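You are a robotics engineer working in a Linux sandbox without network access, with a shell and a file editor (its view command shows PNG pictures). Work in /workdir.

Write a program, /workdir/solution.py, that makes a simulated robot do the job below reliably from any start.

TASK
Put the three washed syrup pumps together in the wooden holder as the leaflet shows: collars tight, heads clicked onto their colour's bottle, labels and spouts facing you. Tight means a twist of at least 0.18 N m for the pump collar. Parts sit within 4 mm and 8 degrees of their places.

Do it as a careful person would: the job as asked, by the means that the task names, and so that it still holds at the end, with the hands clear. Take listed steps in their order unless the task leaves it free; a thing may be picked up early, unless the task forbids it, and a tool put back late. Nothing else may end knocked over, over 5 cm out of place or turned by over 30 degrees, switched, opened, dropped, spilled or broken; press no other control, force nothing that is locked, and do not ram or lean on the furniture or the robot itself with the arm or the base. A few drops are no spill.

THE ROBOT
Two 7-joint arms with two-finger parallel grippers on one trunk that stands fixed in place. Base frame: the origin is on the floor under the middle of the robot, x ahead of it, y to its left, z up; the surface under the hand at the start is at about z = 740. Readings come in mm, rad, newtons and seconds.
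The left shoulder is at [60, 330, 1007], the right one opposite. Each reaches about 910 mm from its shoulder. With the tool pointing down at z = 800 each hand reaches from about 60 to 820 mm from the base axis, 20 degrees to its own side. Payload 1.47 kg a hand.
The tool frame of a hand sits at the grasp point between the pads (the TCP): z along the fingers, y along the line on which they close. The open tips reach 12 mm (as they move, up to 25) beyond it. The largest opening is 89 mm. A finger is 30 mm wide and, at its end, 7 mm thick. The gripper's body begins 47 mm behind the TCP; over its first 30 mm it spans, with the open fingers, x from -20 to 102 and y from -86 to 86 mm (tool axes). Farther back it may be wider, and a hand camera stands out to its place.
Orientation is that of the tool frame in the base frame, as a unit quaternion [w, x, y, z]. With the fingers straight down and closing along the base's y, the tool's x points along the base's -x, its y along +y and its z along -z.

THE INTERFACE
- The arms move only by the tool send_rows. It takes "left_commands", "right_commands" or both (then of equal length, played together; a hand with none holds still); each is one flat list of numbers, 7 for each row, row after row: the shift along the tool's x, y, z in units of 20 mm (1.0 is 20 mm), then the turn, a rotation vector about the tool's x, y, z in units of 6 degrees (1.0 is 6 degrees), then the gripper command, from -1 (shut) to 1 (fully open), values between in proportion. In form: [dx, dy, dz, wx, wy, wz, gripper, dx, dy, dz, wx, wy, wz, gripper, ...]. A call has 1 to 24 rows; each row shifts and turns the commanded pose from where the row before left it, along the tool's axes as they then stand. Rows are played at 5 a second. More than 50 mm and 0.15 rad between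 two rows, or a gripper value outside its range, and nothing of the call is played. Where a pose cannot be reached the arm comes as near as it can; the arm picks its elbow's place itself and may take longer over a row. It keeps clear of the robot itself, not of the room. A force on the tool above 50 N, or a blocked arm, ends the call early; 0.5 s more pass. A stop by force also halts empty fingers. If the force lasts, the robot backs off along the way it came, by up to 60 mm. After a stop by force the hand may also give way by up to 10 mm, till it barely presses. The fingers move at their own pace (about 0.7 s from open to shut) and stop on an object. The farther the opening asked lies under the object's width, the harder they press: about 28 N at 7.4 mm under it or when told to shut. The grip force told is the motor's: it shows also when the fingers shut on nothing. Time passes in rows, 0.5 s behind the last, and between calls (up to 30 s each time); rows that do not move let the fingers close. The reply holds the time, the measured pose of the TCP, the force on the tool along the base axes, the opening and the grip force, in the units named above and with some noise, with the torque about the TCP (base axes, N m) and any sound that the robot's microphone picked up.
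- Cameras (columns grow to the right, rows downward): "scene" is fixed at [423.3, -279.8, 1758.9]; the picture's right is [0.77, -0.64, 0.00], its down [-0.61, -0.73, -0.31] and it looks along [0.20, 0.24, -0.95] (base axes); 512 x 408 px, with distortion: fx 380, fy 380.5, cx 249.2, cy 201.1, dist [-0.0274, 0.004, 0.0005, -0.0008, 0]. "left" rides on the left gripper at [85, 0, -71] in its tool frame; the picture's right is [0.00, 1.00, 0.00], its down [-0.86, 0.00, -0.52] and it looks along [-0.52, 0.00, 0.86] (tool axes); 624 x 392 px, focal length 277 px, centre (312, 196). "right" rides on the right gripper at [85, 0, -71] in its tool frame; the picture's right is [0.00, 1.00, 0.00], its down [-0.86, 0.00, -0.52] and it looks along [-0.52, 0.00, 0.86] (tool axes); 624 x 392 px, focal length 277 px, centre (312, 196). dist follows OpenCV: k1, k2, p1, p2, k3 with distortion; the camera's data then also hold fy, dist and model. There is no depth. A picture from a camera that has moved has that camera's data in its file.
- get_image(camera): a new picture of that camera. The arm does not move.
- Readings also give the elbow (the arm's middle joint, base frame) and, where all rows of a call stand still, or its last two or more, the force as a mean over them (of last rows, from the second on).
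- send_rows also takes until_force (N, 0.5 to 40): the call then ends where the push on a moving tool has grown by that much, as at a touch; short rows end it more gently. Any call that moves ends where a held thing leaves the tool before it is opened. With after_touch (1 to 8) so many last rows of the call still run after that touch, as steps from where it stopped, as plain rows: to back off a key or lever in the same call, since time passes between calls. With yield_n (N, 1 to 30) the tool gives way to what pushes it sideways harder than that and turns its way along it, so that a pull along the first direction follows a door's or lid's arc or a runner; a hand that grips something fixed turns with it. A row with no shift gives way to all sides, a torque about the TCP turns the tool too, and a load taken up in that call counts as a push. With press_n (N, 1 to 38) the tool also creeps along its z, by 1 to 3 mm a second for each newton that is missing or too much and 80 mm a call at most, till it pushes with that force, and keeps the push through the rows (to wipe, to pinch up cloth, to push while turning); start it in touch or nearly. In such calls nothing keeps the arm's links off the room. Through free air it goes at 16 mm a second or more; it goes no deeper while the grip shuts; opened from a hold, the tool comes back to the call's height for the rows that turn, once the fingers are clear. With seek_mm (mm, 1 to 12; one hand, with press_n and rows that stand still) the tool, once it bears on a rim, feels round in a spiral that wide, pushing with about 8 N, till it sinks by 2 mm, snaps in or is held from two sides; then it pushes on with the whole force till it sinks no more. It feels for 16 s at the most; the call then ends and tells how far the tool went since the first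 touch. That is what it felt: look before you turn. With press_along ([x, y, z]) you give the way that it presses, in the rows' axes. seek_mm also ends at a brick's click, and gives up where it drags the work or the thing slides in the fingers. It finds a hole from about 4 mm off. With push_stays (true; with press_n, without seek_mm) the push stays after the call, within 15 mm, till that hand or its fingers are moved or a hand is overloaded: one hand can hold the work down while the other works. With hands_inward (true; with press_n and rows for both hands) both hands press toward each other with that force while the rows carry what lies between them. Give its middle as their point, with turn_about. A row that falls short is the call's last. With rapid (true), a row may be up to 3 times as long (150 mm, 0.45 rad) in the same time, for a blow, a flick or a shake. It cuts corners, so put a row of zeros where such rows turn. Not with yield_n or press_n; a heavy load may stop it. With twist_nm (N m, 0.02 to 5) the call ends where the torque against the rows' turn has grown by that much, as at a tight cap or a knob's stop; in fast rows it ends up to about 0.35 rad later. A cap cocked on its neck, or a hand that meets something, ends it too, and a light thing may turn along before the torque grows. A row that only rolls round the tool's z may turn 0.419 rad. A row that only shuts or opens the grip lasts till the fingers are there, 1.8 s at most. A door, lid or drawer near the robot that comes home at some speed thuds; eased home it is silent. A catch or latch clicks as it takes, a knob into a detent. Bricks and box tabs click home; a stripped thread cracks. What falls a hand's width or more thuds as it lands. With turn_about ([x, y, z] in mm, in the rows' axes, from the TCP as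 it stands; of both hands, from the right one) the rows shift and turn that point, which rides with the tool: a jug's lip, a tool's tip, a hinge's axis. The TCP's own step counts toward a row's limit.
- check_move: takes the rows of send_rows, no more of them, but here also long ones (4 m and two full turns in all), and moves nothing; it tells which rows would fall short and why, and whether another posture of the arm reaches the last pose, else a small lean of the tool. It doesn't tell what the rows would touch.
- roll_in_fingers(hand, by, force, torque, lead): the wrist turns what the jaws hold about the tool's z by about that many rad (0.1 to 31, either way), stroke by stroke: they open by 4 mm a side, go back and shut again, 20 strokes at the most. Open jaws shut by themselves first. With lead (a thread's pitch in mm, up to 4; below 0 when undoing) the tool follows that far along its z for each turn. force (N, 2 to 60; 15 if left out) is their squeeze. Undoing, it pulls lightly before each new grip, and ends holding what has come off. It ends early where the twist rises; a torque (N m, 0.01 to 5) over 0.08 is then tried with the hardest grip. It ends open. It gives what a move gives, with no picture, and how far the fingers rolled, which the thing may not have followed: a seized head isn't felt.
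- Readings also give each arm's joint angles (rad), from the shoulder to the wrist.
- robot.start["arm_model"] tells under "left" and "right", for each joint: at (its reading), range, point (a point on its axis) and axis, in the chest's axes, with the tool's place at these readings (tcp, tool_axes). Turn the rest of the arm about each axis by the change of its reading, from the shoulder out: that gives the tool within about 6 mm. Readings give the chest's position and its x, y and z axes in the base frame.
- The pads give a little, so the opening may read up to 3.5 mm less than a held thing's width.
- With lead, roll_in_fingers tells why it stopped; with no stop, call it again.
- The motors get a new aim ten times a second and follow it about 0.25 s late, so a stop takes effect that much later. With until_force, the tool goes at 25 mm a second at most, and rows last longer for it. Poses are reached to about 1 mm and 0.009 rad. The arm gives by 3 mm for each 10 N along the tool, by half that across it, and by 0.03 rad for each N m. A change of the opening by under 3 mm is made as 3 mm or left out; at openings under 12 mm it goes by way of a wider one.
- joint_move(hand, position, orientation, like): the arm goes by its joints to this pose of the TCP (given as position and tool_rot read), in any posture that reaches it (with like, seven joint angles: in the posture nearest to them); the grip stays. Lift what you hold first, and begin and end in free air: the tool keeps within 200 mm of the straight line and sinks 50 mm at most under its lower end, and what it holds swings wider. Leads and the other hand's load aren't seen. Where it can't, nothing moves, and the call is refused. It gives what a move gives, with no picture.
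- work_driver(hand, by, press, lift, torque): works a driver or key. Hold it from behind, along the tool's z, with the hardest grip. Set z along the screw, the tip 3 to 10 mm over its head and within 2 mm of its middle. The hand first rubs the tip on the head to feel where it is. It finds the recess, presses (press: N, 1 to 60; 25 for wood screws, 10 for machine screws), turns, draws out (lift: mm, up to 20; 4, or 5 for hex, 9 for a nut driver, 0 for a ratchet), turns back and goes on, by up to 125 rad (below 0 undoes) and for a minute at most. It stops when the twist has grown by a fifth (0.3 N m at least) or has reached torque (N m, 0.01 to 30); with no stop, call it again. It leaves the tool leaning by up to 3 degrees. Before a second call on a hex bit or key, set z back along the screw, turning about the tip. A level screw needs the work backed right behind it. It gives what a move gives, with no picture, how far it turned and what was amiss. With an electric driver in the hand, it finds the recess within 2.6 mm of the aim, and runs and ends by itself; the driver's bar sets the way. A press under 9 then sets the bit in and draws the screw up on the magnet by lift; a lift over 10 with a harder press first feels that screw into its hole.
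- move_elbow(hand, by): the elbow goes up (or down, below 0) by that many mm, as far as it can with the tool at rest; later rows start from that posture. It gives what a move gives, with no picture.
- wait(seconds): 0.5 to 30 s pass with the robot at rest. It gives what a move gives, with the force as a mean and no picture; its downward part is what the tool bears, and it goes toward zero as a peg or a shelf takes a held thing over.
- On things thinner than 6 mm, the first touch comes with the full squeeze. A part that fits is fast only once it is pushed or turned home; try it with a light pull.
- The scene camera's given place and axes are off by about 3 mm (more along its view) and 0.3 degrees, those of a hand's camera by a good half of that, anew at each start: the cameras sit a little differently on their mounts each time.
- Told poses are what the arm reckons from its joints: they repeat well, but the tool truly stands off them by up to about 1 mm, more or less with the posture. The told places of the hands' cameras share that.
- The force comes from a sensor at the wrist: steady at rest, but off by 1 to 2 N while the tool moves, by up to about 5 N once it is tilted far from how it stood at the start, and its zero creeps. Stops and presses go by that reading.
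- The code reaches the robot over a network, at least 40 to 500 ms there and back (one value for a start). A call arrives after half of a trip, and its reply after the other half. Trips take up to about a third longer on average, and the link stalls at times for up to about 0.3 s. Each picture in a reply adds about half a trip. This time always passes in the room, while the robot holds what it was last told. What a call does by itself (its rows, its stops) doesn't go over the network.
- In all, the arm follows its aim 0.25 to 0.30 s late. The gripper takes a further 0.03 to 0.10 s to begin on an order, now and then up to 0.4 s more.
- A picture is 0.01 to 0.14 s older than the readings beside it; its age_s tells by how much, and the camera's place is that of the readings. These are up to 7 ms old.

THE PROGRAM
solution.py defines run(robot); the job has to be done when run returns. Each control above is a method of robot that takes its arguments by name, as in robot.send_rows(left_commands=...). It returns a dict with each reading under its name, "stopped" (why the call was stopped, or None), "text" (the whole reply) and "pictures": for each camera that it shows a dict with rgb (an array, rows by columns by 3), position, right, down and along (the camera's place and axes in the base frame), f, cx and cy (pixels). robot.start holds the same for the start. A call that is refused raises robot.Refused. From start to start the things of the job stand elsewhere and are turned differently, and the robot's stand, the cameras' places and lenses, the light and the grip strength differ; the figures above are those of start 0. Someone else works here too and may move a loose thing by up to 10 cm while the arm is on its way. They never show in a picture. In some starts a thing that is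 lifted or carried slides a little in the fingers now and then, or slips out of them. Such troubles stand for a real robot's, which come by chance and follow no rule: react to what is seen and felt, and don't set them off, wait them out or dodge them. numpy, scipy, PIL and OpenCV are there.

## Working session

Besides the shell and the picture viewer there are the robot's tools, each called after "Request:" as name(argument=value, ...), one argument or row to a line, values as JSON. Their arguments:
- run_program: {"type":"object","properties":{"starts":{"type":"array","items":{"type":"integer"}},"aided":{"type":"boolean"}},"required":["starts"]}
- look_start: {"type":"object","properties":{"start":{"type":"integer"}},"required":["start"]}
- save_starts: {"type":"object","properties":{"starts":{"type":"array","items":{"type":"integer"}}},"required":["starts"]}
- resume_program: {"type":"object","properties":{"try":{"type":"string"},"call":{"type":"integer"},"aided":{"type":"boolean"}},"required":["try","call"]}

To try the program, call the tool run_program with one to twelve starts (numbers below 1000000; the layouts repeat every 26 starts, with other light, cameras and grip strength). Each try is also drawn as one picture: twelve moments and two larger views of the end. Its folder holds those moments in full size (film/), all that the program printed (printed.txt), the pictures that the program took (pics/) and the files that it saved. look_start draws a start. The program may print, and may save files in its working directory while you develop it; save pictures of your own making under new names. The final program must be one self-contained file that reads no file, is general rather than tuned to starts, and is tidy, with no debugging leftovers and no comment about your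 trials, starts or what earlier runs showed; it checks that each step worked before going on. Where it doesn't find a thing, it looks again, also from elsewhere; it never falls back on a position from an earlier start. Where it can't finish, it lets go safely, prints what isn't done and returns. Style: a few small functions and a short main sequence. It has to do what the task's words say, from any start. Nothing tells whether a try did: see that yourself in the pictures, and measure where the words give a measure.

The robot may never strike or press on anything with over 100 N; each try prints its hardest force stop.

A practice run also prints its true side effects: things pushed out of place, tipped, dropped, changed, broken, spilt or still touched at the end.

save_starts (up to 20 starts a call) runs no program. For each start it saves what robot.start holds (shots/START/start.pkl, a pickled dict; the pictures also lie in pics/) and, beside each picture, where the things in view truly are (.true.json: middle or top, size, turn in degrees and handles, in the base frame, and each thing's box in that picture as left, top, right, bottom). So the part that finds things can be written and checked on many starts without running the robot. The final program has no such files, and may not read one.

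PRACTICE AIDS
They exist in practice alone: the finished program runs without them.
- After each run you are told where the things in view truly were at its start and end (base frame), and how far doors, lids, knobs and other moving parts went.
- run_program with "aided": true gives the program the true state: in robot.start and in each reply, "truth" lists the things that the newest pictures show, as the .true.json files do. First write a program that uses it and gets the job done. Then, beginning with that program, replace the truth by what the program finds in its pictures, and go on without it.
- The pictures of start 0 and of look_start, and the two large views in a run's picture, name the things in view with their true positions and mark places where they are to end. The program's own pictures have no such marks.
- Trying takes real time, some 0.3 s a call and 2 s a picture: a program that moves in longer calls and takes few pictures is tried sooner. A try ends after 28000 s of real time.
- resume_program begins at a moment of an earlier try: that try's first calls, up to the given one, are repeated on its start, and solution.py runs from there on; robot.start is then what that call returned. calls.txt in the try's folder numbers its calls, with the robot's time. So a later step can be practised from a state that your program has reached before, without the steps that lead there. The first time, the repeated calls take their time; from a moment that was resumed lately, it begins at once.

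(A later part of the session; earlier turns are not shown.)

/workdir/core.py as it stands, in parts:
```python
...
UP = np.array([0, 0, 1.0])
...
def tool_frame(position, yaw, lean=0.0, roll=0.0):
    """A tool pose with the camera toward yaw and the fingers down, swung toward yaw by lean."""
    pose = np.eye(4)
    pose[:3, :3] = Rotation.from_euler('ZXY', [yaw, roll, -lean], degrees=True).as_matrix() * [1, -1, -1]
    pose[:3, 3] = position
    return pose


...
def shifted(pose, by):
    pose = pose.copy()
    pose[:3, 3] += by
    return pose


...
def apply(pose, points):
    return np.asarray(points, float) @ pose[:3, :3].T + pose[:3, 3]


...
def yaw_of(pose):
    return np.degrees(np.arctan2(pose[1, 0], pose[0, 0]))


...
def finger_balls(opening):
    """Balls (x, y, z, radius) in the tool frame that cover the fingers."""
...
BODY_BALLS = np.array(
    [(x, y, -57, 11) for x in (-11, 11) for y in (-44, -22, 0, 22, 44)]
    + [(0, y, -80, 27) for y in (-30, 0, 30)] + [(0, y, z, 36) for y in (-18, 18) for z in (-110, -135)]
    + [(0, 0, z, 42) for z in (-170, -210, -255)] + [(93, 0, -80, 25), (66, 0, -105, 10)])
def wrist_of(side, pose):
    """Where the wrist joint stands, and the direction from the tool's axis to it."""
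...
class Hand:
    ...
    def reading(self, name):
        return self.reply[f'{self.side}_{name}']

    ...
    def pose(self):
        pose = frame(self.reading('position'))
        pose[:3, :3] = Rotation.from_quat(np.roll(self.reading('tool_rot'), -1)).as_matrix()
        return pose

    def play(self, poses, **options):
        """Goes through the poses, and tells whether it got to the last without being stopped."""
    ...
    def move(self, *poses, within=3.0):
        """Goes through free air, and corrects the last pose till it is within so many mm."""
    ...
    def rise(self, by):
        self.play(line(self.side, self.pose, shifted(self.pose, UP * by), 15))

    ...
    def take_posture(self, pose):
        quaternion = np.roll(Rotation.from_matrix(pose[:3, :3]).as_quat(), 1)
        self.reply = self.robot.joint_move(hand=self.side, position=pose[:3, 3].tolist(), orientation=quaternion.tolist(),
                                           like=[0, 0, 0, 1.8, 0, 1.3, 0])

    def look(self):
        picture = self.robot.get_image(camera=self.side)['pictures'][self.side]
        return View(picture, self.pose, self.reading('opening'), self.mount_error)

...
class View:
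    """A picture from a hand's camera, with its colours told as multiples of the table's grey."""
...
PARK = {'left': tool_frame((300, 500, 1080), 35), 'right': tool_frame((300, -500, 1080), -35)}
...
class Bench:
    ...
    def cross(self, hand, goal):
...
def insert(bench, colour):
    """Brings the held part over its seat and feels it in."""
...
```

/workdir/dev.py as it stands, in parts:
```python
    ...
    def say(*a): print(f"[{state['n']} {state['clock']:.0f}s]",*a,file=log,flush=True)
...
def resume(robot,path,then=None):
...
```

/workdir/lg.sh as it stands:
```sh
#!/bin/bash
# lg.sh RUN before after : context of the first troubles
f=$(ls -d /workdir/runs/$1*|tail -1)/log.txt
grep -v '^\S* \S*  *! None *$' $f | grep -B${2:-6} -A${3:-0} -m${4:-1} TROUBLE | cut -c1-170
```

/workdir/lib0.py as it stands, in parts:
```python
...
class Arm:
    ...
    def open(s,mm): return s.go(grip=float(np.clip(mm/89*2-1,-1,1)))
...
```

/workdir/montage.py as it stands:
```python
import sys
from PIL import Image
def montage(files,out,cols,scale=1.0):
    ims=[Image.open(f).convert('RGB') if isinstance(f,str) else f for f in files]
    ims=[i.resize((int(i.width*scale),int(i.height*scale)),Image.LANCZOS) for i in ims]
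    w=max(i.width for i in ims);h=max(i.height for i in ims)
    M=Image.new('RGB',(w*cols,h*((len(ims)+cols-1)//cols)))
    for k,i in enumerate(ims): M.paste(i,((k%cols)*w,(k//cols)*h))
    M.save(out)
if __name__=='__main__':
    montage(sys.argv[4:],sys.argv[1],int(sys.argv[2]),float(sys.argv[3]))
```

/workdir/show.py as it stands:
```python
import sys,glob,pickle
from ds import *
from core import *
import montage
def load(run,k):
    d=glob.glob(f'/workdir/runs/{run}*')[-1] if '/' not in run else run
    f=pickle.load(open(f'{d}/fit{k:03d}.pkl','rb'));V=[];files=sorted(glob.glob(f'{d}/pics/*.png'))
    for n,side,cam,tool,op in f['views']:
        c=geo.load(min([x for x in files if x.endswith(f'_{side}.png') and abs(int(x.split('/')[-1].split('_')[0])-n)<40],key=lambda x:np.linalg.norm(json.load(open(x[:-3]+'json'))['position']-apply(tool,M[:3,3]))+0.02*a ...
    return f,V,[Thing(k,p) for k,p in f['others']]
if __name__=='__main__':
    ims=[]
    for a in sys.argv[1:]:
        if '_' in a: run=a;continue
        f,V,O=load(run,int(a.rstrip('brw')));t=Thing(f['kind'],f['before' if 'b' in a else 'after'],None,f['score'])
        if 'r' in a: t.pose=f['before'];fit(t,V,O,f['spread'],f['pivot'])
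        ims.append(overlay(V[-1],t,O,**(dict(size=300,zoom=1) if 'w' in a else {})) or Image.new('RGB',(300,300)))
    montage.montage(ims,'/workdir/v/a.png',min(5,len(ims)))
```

```bash
cd /workdir/runs && ../lg.sh 016_start305 7 0; echo; ../lg.sh 016_start304 3 0 1; grep -A12 "TROUBLE the collar" 016_start304/log.txt | grep -v "! None" | grep "collar" | cut -c1-150;  grep -A200 "TROUBLE there is no" 016_start304/log.txt | grep -v "! None\|survey\|seek\|locate" | cut -c1-150 | head -20; grep -n "relay" 016_start304/log.txt | cut -c1-100
```

```text
[332 596s]   fit#58 inspect collar 0.82 top [ 549.4 -110.1  881.6] d [ 0.1 -1.2  0.1] r [-0.1  0.4 -0.3] tilt 0.4 yaw -20
[332 596s] mount collar:None@[ 696.4 -221.1  739.7]
[332 596s] take collar:None@[ 696.4 -221.1  739.7] grip(right,w35.5,o55.5,c9)
[335 604s]   fit#59 take collar 0.78 top [ 696.3 -220.8  766.8] d [-0.1  0.3  0.1] r [0. 0. 0.] tilt 0.0 yaw -1
[337 605s]   fit#60 take collar 0.84 top [ 696.1 -220.6  766.9] d [-0.2  0.2  0.1] r [0. 0. 0.] tilt 0.0 yaw -1
[340 609s]    ! touch 
[340 609s]   feel [ 696.1 -220.6  768.2] err [-0.7 -0.7 20. ] F [ 0.3 -0.1 -0.7] op 56.0 [74.  0. -0.]
[340 609s] TROUBLE the fingers met something on their way to the collar

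[277 570s] take collar:None@[ 348.9 -135.9  739.9] grip(right,w35.5,o55.5,c0)
[279 576s]   fit#54 take collar 0.82 top [ 349.7 -136.8  766.9] d [ 0.8 -0.9  0.1] r [0. 0. 0.] tilt 0.0 yaw -1
[281 579s]   fit#55 take collar 0.31 top [ 349.7 -136.8  767. ] d [0.  0.  0.1] r [0. 0. 0.] tilt 0.0 yaw -1
[281 579s] TROUBLE the collar is not where it was
[281 579s] TROUBLE the collar is not where it was
[307 626s]   fit#59 survey collar 0.01 top [ 353.8 -130.3  766.9] d [4.1 6.5 0. ] r [0. 0. 0.] tilt 0.0 yaw -1
[307 626s]   fit#60 survey collar 0.93 top [ 686.1 -178.2  766.4] d [-0.2 -1.1  0. ] r [0. 0. 0.] tilt 0.0 yaw -1
[307 626s]   fit#61 survey collar 0.90 top [653.1 -67.5 767. ] d [ 0.6 -1.1  0.2] r [0. 0. 0.] tilt 0.0 yaw -1
[307 626s]   find collar collar:None@[ 381.2 -187.1  739.8] 0.88 tilt 0 yaw -1
[502 1221s] TROUBLE there is no way to take the head
[528 1267s] mount head:green@[490.2 -78.8 741.4]
[528 1267s] relay head:green@[490.2 -78.8 741.4] [ 549.9 -290.8  901. ]
[528 1267s] take head:green@[490.2 -78.8 741.4] grip(right,w26,o37,c59)
[530 1271s]   fit#100 take head 0.79 top [491.4 -79.2 765.1] d [ 1.2 -0.2 -0.4] r [-0.  -0.8 -1.2] tilt 1.0 yaw -152
[532 1274s]   fit#101 take head 0.81 top [491.4 -79.4 763.6] d [ 0.1 -0.2 -1.5] r [ 0.5 -1.   0.4] tilt 2.2 yaw -151
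[537 1283s]    ! touch 
[537 1283s]   feel [481.7 -79.9 767.2] err [0.5 0.3 7.6] F [0.3 1.2 1.7] op 36.7 [ 3. 62.  1.]
[537 1283s] TROUBLE the fingers met something on their way to the head
[563 1329s] mount head:green@[491.1 -79.8 742.9]
[563 1329s] relay head:green@[491.1 -79.8 742.9] [ 549.9 -289.6  901. ]
[563 1329s] TROUBLE there is no way to take the head
[564 1334s] END real 1132
25:[35 69s] relay bottle:yellow@[637.5 270.  740.4] [ 550.7 -111.2  744. ]
51:[74 169s] relay bottle:red@[727.6  15.6 739.9] [ 550.8 -201.7  744. ]
79:[116 259s] relay bottle:green@[857.7  84.6 739.3] [ 550.2 -291.7  744. ]
254:[390 1016s] relay head:yellow@[561.2 223.4 740.8] [ 551.  -111.6  901. ]
296:[447 1120s] relay head:red@[484.4 175.6 741.6] [ 550.8 -201.6  901. ]
335:[502 1221s] relay head:green@[492.1 -79.6 741.5] [ 550.6 -291.6  901. ]
344:[528 1267s] relay head:green@[490.2 -78.8 741.4] [ 549.9 -290.8  901. ]
358:[563 1329s] relay head:green@[491.1 -79.8 742.9] [ 549.9 -289.6  901. ]
```

```bash
cd /workdir && export OMP_NUM_THREADS=1 OPENBLAS_NUM_THREADS=1 && python3 - <<'EOF'
from show import *
ims=[]
for run,k in (('016_start304',100),('016_start304',101),('016_start305',59),('016_start305',60)):
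    f,V,O=load(run,k);v=V[-1]
    ims.append(Image.fromarray(np.clip(np.clip(v.rgb,0,None)**0.8*130,0,255).astype(np.uint8)))
montage.montage(ims,'/workdir/v/a.png',2)
EOF
```

```text
(no output)
```

View /workdir/v/a.png

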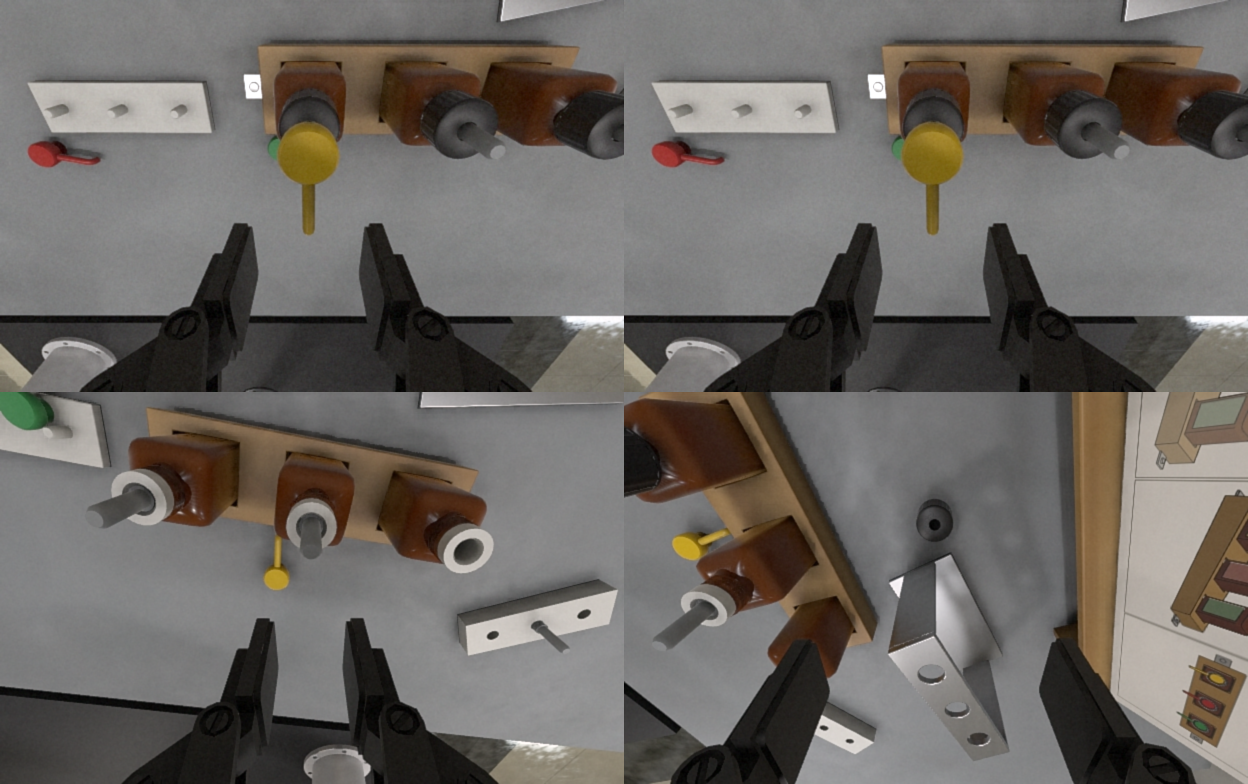

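```bash
cd /workdir && ls runs/016_start305/pics | tail -3; ls runs/016_start305 | grep state | tr '\n' ' '; cat > solution.py <<'EOF'
import sys
sys.path.insert(0,'/workdir')
import dev,core,numpy as np
from core import *
def then(b,say):
    h=b.right;h.asked=h.reading('opening');p=h.pose
    h.play([shifted(p,UP*6)]*4);F0=np.array(h.reading('wrist_force'));T0=np.array(h.reading('torque'))
    for k in range(12):
        h.play([shifted(p,UP*-1.0*k)]*4);F=np.array(h.reading('wrist_force'))-F0;T=(np.array(h.reading('torque'))-T0)*1000
        R=h.pose[:3,:3]
        if np.linalg.norm(F)>2: say(h.pose[:3,3],'F',F,'tool F',R.T@F,'line through (tool)',R.T@np.cross(F,T)/(F@F))
        if np.linalg.norm(F)>12: break
    h.look();h.robot.get_image(camera='scene');h.robot.get_image(camera='left')
    for t in b.things:
        if t.kind in('stand','leaflet'): say(t.kind,t.pose[:3,3],yaw_of(t.pose))
    h.rise(20)
def run(robot): dev.resume(robot,'016_start305/state332.pkl',then)
EOF
```

```text
480_right.png
482_right.json
482_right.png
state114.pkl state158.pkl state178.pkl state200.pkl state222.pkl state245.pkl state265.pkl state288.pkl state332.pkl state366.pkl state399.pkl state433.pkl state62.pkl state91.pkl 
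```

Request:
resume_program(
  try="016_start305",
  call=340,
)

```text
start 305: the program ran to its end; ended at 621 s after 11 calls; force stops 0; side effects: none; picture: runs/020_start305/film.png
truly, at the start (base frame, mm): vanilla pump bottle middle [711.0, 218.0, 803.0], turned 150.0 degrees; pump barrel middle [670.0, -306.0, 816.0], turned -79.0 degrees; pump piston middle [416.0, -444.0, 776.0], turned -62.0 degrees; cherry pump bottle middle [618.0, -63.0, 803.0], turned -97.0 degrees; pump barrel middle [679.0, -355.0, 816.0], turned -79.0 degrees; pump piston middle [440.0, -488.0, 776.0], turned -62.0 degrees; mint pump bottle middle [338.0, -65.0, 803.0], turned -110.0 degrees; pump barrel middle [689.0, -404.0, 816.0], turned -79.0 degrees; pump piston middle [464.0, -532.0, 776.0], turned -62.0 degrees; pump collar middle [846.0, 188.0, 753.0], turned 110.0 degrees; yellow pump head middle [467.0, -176.0, 752.0], turned 94.0 degrees; pump collar middle [697.0, -221.0, 753.0], turned 53.0 degrees; red pump head middle [690.0, -61.0, 752.0], turned 177.0 degrees; pump collar middle [709.0, 50.0, 753.0], turned 80.0 degrees; green pump head middle [588.0, 29.0, 764.0], turned 80.0 degrees; peg board middle [557.0, 76.0, 756.0], turned -91.0 degrees
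truly, at the end (base frame, mm): vanilla pump bottle middle [550.0, -110.0, 807.0], turned -89.0 degrees; pump barrel middle [550.0, -199.0, 816.0], turned -55.0 degrees; pump piston middle [550.0, -110.0, 881.0], turned -21.0 degrees; cherry pump bottle middle [550.0, -200.0, 807.0], turned -90.0 degrees; mint pump bottle middle [551.0, -289.0, 807.0], turned -90.0 degrees; pump collar middle [846.0, 188.0, 753.0], turned 110.0 degrees; yellow pump head middle [467.0, -176.0, 752.0], turned 94.0 degrees; pump collar middle [697.0, -221.0, 753.0], turned 53.0 degrees; red pump head middle [690.0, -61.0, 752.0], turned 177.0 degrees; pump collar middle [550.0, -110.0, 868.0], turned 53.0 degrees; green pump head middle [588.0, 29.0, 764.0], turned 80.0 degrees; drying stand middle [679.0, -355.0, 805.0], turned -79.0 degrees; leaflet middle [919.0, -200.0, 973.0], turned -90.0 degrees; peg board middle [557.0, 76.0, 756.0], turned -91.0 degrees; piston holder middle [440.0, -488.0, 752.0], turned -62.0 degrees
```

```bash
cd /workdir && grep -v "! None" $(ls -d runs/020*)/log.txt | cut -d']' -f2- | cut -c1-150; ls runs/020*/pics | tail -4
```

```text
 [ 695.8 -220.9  788.1] F [-1.9  0.4  4.3] tool F [-0.1 -1.9 -4.3] line through (tool) [-56.2  25.   -9.3]
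 [ 695.9 -221.3  787.8] F [-1.4  0.9  3.4] tool F [ 0.5 -1.6 -3.4] line through (tool) [-56.4  31.8 -22.5]
 [ 696.2 -221.3  787.8] F [-0.3  0.9  6.1] tool F [ 0.8 -0.5 -6.1] line through (tool) [-59.1   8.9  -8.2]
 [ 696.7 -221.3  787.7] F [ 0.6  1.3 11.3] tool F [  1.4   0.3 -11.3] line through (tool) [-59.8  -6.4  -7.4]
 [ 696.6 -221.4  787.6] F [-1.6  0.5 17.1] tool F [ -0.1  -1.6 -17.1] line through (tool) [-51.7   3.3  -0.1]
 leaflet [ 802.4 -197.5  740. ] 0.29332842546685245
 stand [ 679.3 -355.   740. ] 102.10673892456416
391_scene.json
391_scene.png
392_left.json
392_left.png
```

```bash
cd /workdir && cat > solution.py <<'EOF'
import sys,pickle
sys.path.insert(0,'/workdir')
import dev,core,numpy as np
from core import *
def run(robot):
    L,R=Hand(robot,'left'),Hand(robot,'right');out=[]
    for h in (L,R): h.take_posture(PARK[h.side])
    L.move(tool_frame((400,330,1080),0),tool_frame((420,200,1000),-90,60),tool_frame((420,110,1000),-90,100),tool_frame((420,110,990),-90,121))
    for yaw in (0,90,170,-90):
        R.asked=55;R.move(tool_frame((420,-200,930),yaw));v=L.look();out.append((v.rgb,v.camera,R.pose,v.focal,v.centre))
    pickle.dump(out,open('hand.pkl','wb'))
EOF
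```

```text
(no output)
```

Request:
run_program(
  starts=[0],
)

```text
start 0: the program ran to its end; ended at 36 s after 13 calls; force stops 0; side effects: none; picture: runs/021_start0/film.png
truly, at the start (base frame, mm): vanilla pump bottle middle [654.0, -138.0, 803.0], turned 105.0 degrees; pump barrel middle [668.0, -249.0, 816.0], turned -54.0 degrees; pump piston middle [438.0, -284.0, 776.0], turned -96.0 degrees; cherry pump bottle middle [629.0, 150.0, 803.0], turned -42.0 degrees; pump barrel middle [698.0, -290.0, 816.0], turned -54.0 degrees; pump piston middle [432.0, -334.0, 776.0], turned -96.0 degrees; mint pump bottle middle [689.0, 259.0, 803.0], turned -112.0 degrees; pump barrel middle [727.0, -330.0, 816.0], turned -54.0 degrees; pump piston middle [427.0, -384.0, 776.0], turned -96.0 degrees; pump collar middle [689.0, 44.0, 753.0], turned 91.0 degrees; yellow pump head middle [706.0, -42.0, 752.0], turned -115.0 degrees; pump collar middle [464.0, -106.0, 753.0], turned 165.0 degrees; red pump head middle [510.0, 346.0, 752.0], turned -153.0 degrees; pump collar middle [620.0, 302.0, 753.0], turned -83.0 degrees; green pump head middle [749.0, 104.0, 752.0], turned 159.0 degrees; peg board middle [530.0, 180.0, 756.0], turned -90.0 degrees
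truly, at the end (base frame, mm): vanilla pump bottle middle [654.0, -138.0, 803.0], turned 105.0 degrees; pump barrel middle [668.0, -249.0, 816.0], turned -54.0 degrees; pump piston middle [438.0, -284.0, 776.0], turned -96.0 degrees; cherry pump bottle middle [629.0, 150.0, 803.0], turned -42.0 degrees; pump barrel middle [698.0, -290.0, 816.0], turned -54.0 degrees; pump piston middle [432.0, -334.0, 776.0], turned -96.0 degrees; mint pump bottle middle [689.0, 259.0, 803.0], turned -112.0 degrees; pump barrel middle [727.0, -330.0, 816.0], turned -54.0 degrees; pump piston middle [427.0, -384.0, 776.0], turned -96.0 degrees; pump collar middle [689.0, 44.0, 753.0], turned 91.0 degrees; yellow pump head middle [706.0, -42.0, 752.0], turned -115.0 degrees; pump collar middle [464.0, -106.0, 753.0], turned 165.0 degrees; red pump head middle [510.0, 346.0, 752.0], turned -153.0 degrees; pump collar middle [620.0, 302.0, 753.0], turned -83.0 degrees; green pump head middle [749.0, 104.0, 752.0], turned 159.0 degrees; piston holder middle [432.0, -334.0, 752.0], turned -96.0 degrees
```

```bash
cd /workdir && cat > t_hand.py <<'EOF'
import pickle,glob,montage
from core import *
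from PIL import Image
ims=[]
for rgb,cam,P,f,c in pickle.load(open(glob.glob('runs/021*/hand.pkl')[0],'rb')):
    im=np.clip(np.clip(rgb,0,None)**0.5*140,0,255).astype(np.uint8);z=2.2;im=cv2.resize(im,None,fx=z,fy=z,interpolation=cv2.INTER_CUBIC)
    w,inw=wrist_of('right',P);ac=np.cross(inw,P[:3,2]);B=np.vstack([BODY_BALLS,finger_balls(55)])
    pts=np.vstack([apply(P,B[:,:3]),w+45*ac,w-45*ac]);rad=np.append(B[:,3],[52,52])
    loc=apply(np.linalg.inv(cam),pts);uv=(c+0.5+f*loc[:,:2]/loc[:,2:])*z;m=np.zeros(im.shape[:2],np.uint8)
    for p,r,l in zip(uv,rad,loc): cv2.circle(m,tuple(np.int32(p)),int(z*f*r/l[2]),1,-1)
    cv2.drawContours(im,cv2.findContours(m,cv2.RETR_LIST,cv2.CHAIN_APPROX_NONE)[0],-1,(0,255,255),1)
    ims.append(Image.fromarray(im[:,int(312*z)-200:int(312*z)+200]))
montage.montage(ims,'v/a.png',4)
EOF
python3 t_hand.py
```

```text
(no output)
```

View /workdir/v/a.png

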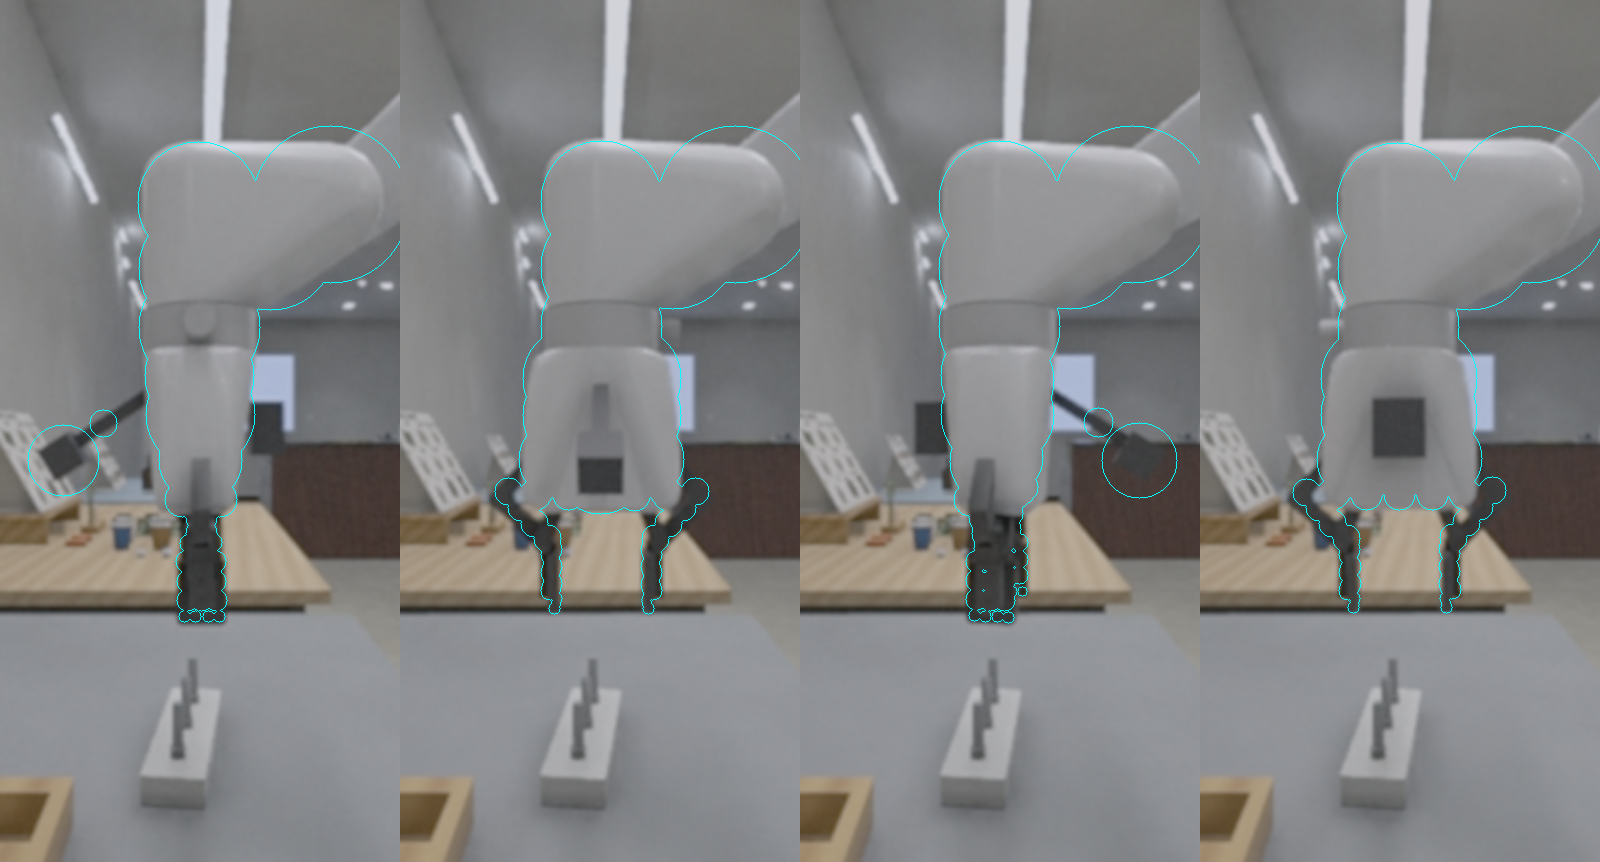

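```bash
cd /workdir && export OMP_NUM_THREADS=1 OPENBLAS_NUM_THREADS=1 && python3 - <<'EOF'
import re
s=open('show.py').read()
a=s.index("        c=geo.load(min(");b=s.index(";v=View(c")
s=s[:a]+"        calls=[l.split() for l in open(f'{d}/calls.txt') if l[0].isdigit()];later=sum('get_image' in l for l in calls[len(calls)-last+n:]);c=geo.load(files[len(files)-1-later])"+s[b:]
s=s.replace("files=sorted(glob.glob(f'{d}/pics/*.png'))","files=sorted(glob.glob(f'{d}/pics/*.png'),key=lambda x:int(x.split('/')[-1].split('_')[0]));last=int(open(f'{d}/log.txt').read().strip().split('\\n[')[-1].split()[0])")
open('show.py','w').write(s)
EOF
grep "see_held.*\(bottle\|head\) 0\.[345]" runs/016*/log.txt | cut -c10-160; python3 show.py 016_start304 $(grep "see_held.*\(bottle\|head\) 0\.[345]" runs/016_start304/log.txt | sed 's/.*fit#\([0-9]*\).*/\1/')
```

```text
start303/log.txt:[106 197s]   fit#17 see_held bottle 0.55 top [ 455.  -225.4 1020.1] d [-0.1 -0.1 -0. ] r [-0.1 -0.1 -0. ] tilt 0.1 yaw 105
start304/log.txt:[47 111s]   fit#5 see_held bottle 0.51 top [ 350.8  226.5 1017.1] d [-3.9  0.   2.3] r [-0.2 -1.   0. ] tilt 1.3 yaw -20
start304/log.txt:[88 201s]   fit#13 see_held bottle 0.40 top [ 403.8   24.3 1016.8] d [-1.2  0.1  1.2] r [-0.3  0.2 -0.1] tilt 0.6 yaw 138
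start304/log.txt:[127 287s]   fit#21 see_held bottle 0.49 top [ 404.7   48.7 1021.6] d [ 1.   0.5 -1.7] r [ 0.  -0.1 -0. ] tilt 0.3 yaw 171
start304/log.txt:[401 1040s]   fit#82 see_held head 0.40 top [380.  196.8 955.6] d [ 0.4  0.1 -0.6] r [ 0.1 -3.5  0.9] tilt 3.8 yaw -23
start304/log.txt:[459 1145s]   fit#90 see_held head 0.34 top [372.7 181.3 968.2] d [-0.7  0.2  0.3] r [0.  1.2 0.3] tilt 1.2 yaw -113
```

View /workdir/v/a.png

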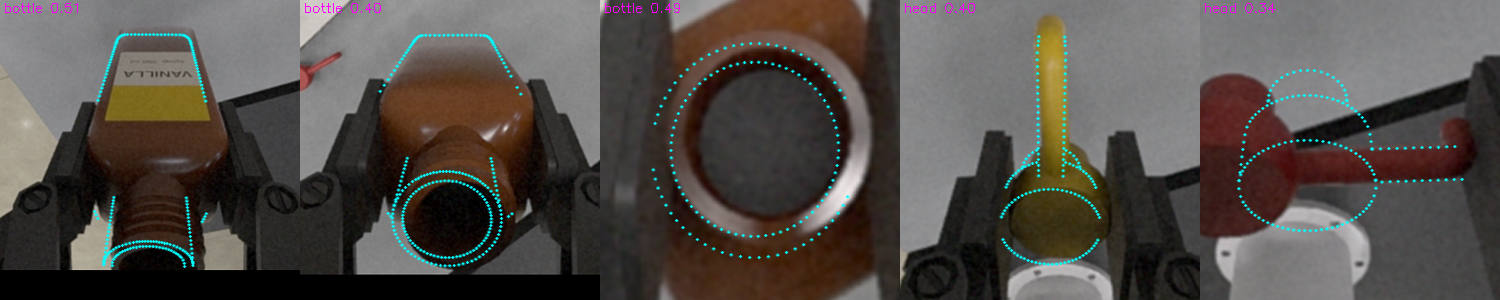

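```bash
cd /workdir && for r in 302 304; do grep -A9 "click_on" runs/016_start$r/log.txt | grep -v "! None *$" | grep "press\|snap" | sed 's/.*press//' | tr '\n' ' ' | sed 's/\[ *[0-9.]* *-[0-9.]* *\([0-9.]*\) *\] F \[[-0-9. ]* \([-0-9.]*\) *\]/\1:\2/g' | cut -c1-700; echo; done; grep -h "snap" runs/016*/log.txt | cut -c1-120 | head -3;  grep -A1 -h "snap" runs/016*/log.txt | grep press | cut -c1-100; grep -h "rolled" runs/016*/log.txt | cut -d'!' -f2 | sed 's/the twist at the wrist//' | cut -c1-110 | sort | uniq -c
```

```text
 937.9:3.8  937.:5.2  936.6:6.5  935.5:7.9  935.3:9.4  934.5:11.2  934.:  934.1:14.3  933.7:17.2  937.4:7.4  936.:9.2  935.5:10.3  935.5:11.7  935.2:13.3  934.8:16.6  934.5:18.4  934.3:20.2  933.9:  937.8:4.1  937.1:6.2  935.8:7.1  935.5:8.7  934.8:11.8  934.4:13.9  933.9:15.5  933.6:17.4  933.3:19.1 

 937.2:3.6  937.:5.2  936.8:6.3  936.3:7.4  936.:9.2  934.8:9.4  934.6:12.2  934.4:13.7  934.2:15.1  937.4:4.6  937.1:6.4  936.9:7.4  936.4:8.6  935.:9.3  934.7:12.9  934.5:13.1  934.3:15.9  933.9:15.2 

[416 892s]    ! None heard: snap
[476 960s]    ! None heard: snap
[527 1046s]    ! None heard: snap
[416 892s]   press [ 553.5 -199.8  929.9] F [-1.8 -0.7 13.4]
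[476 960s]   press [ 550.5 -108.7  929.6] F [-2.  -1.5 21. ]
[527 1046s]   press [ 553.4 -290.6  929.9] F [-1.8 -0.3 15.2]
[443 1115s]   press [ 553.1 -109.8  928.4] F [-2.7 -0.9 21.2]
[498 1216s]   press [ 552.9 -199.4  929.5] F [-2.7 -1.2 15.5]
      1   rose to the torque asked for fingers rolled: 0.367 | strokes: 2
      1   rose to the torque asked for fingers rolled: 0.524 | strokes: 2
      3   rose to the torque asked for fingers rolled: 0.541 | strokes: 2
      1   rose to the torque asked for fingers rolled: 18.134 | strokes: 8
      1   rose to the torque asked for fingers rolled: 18.309 | strokes: 8
      2  None fingers rolled: 18.326 | strokes: 7
      2  None fingers rolled: 18.5 | strokes: 7
      1  None fingers rolled: 18.85 | strokes: 7
```

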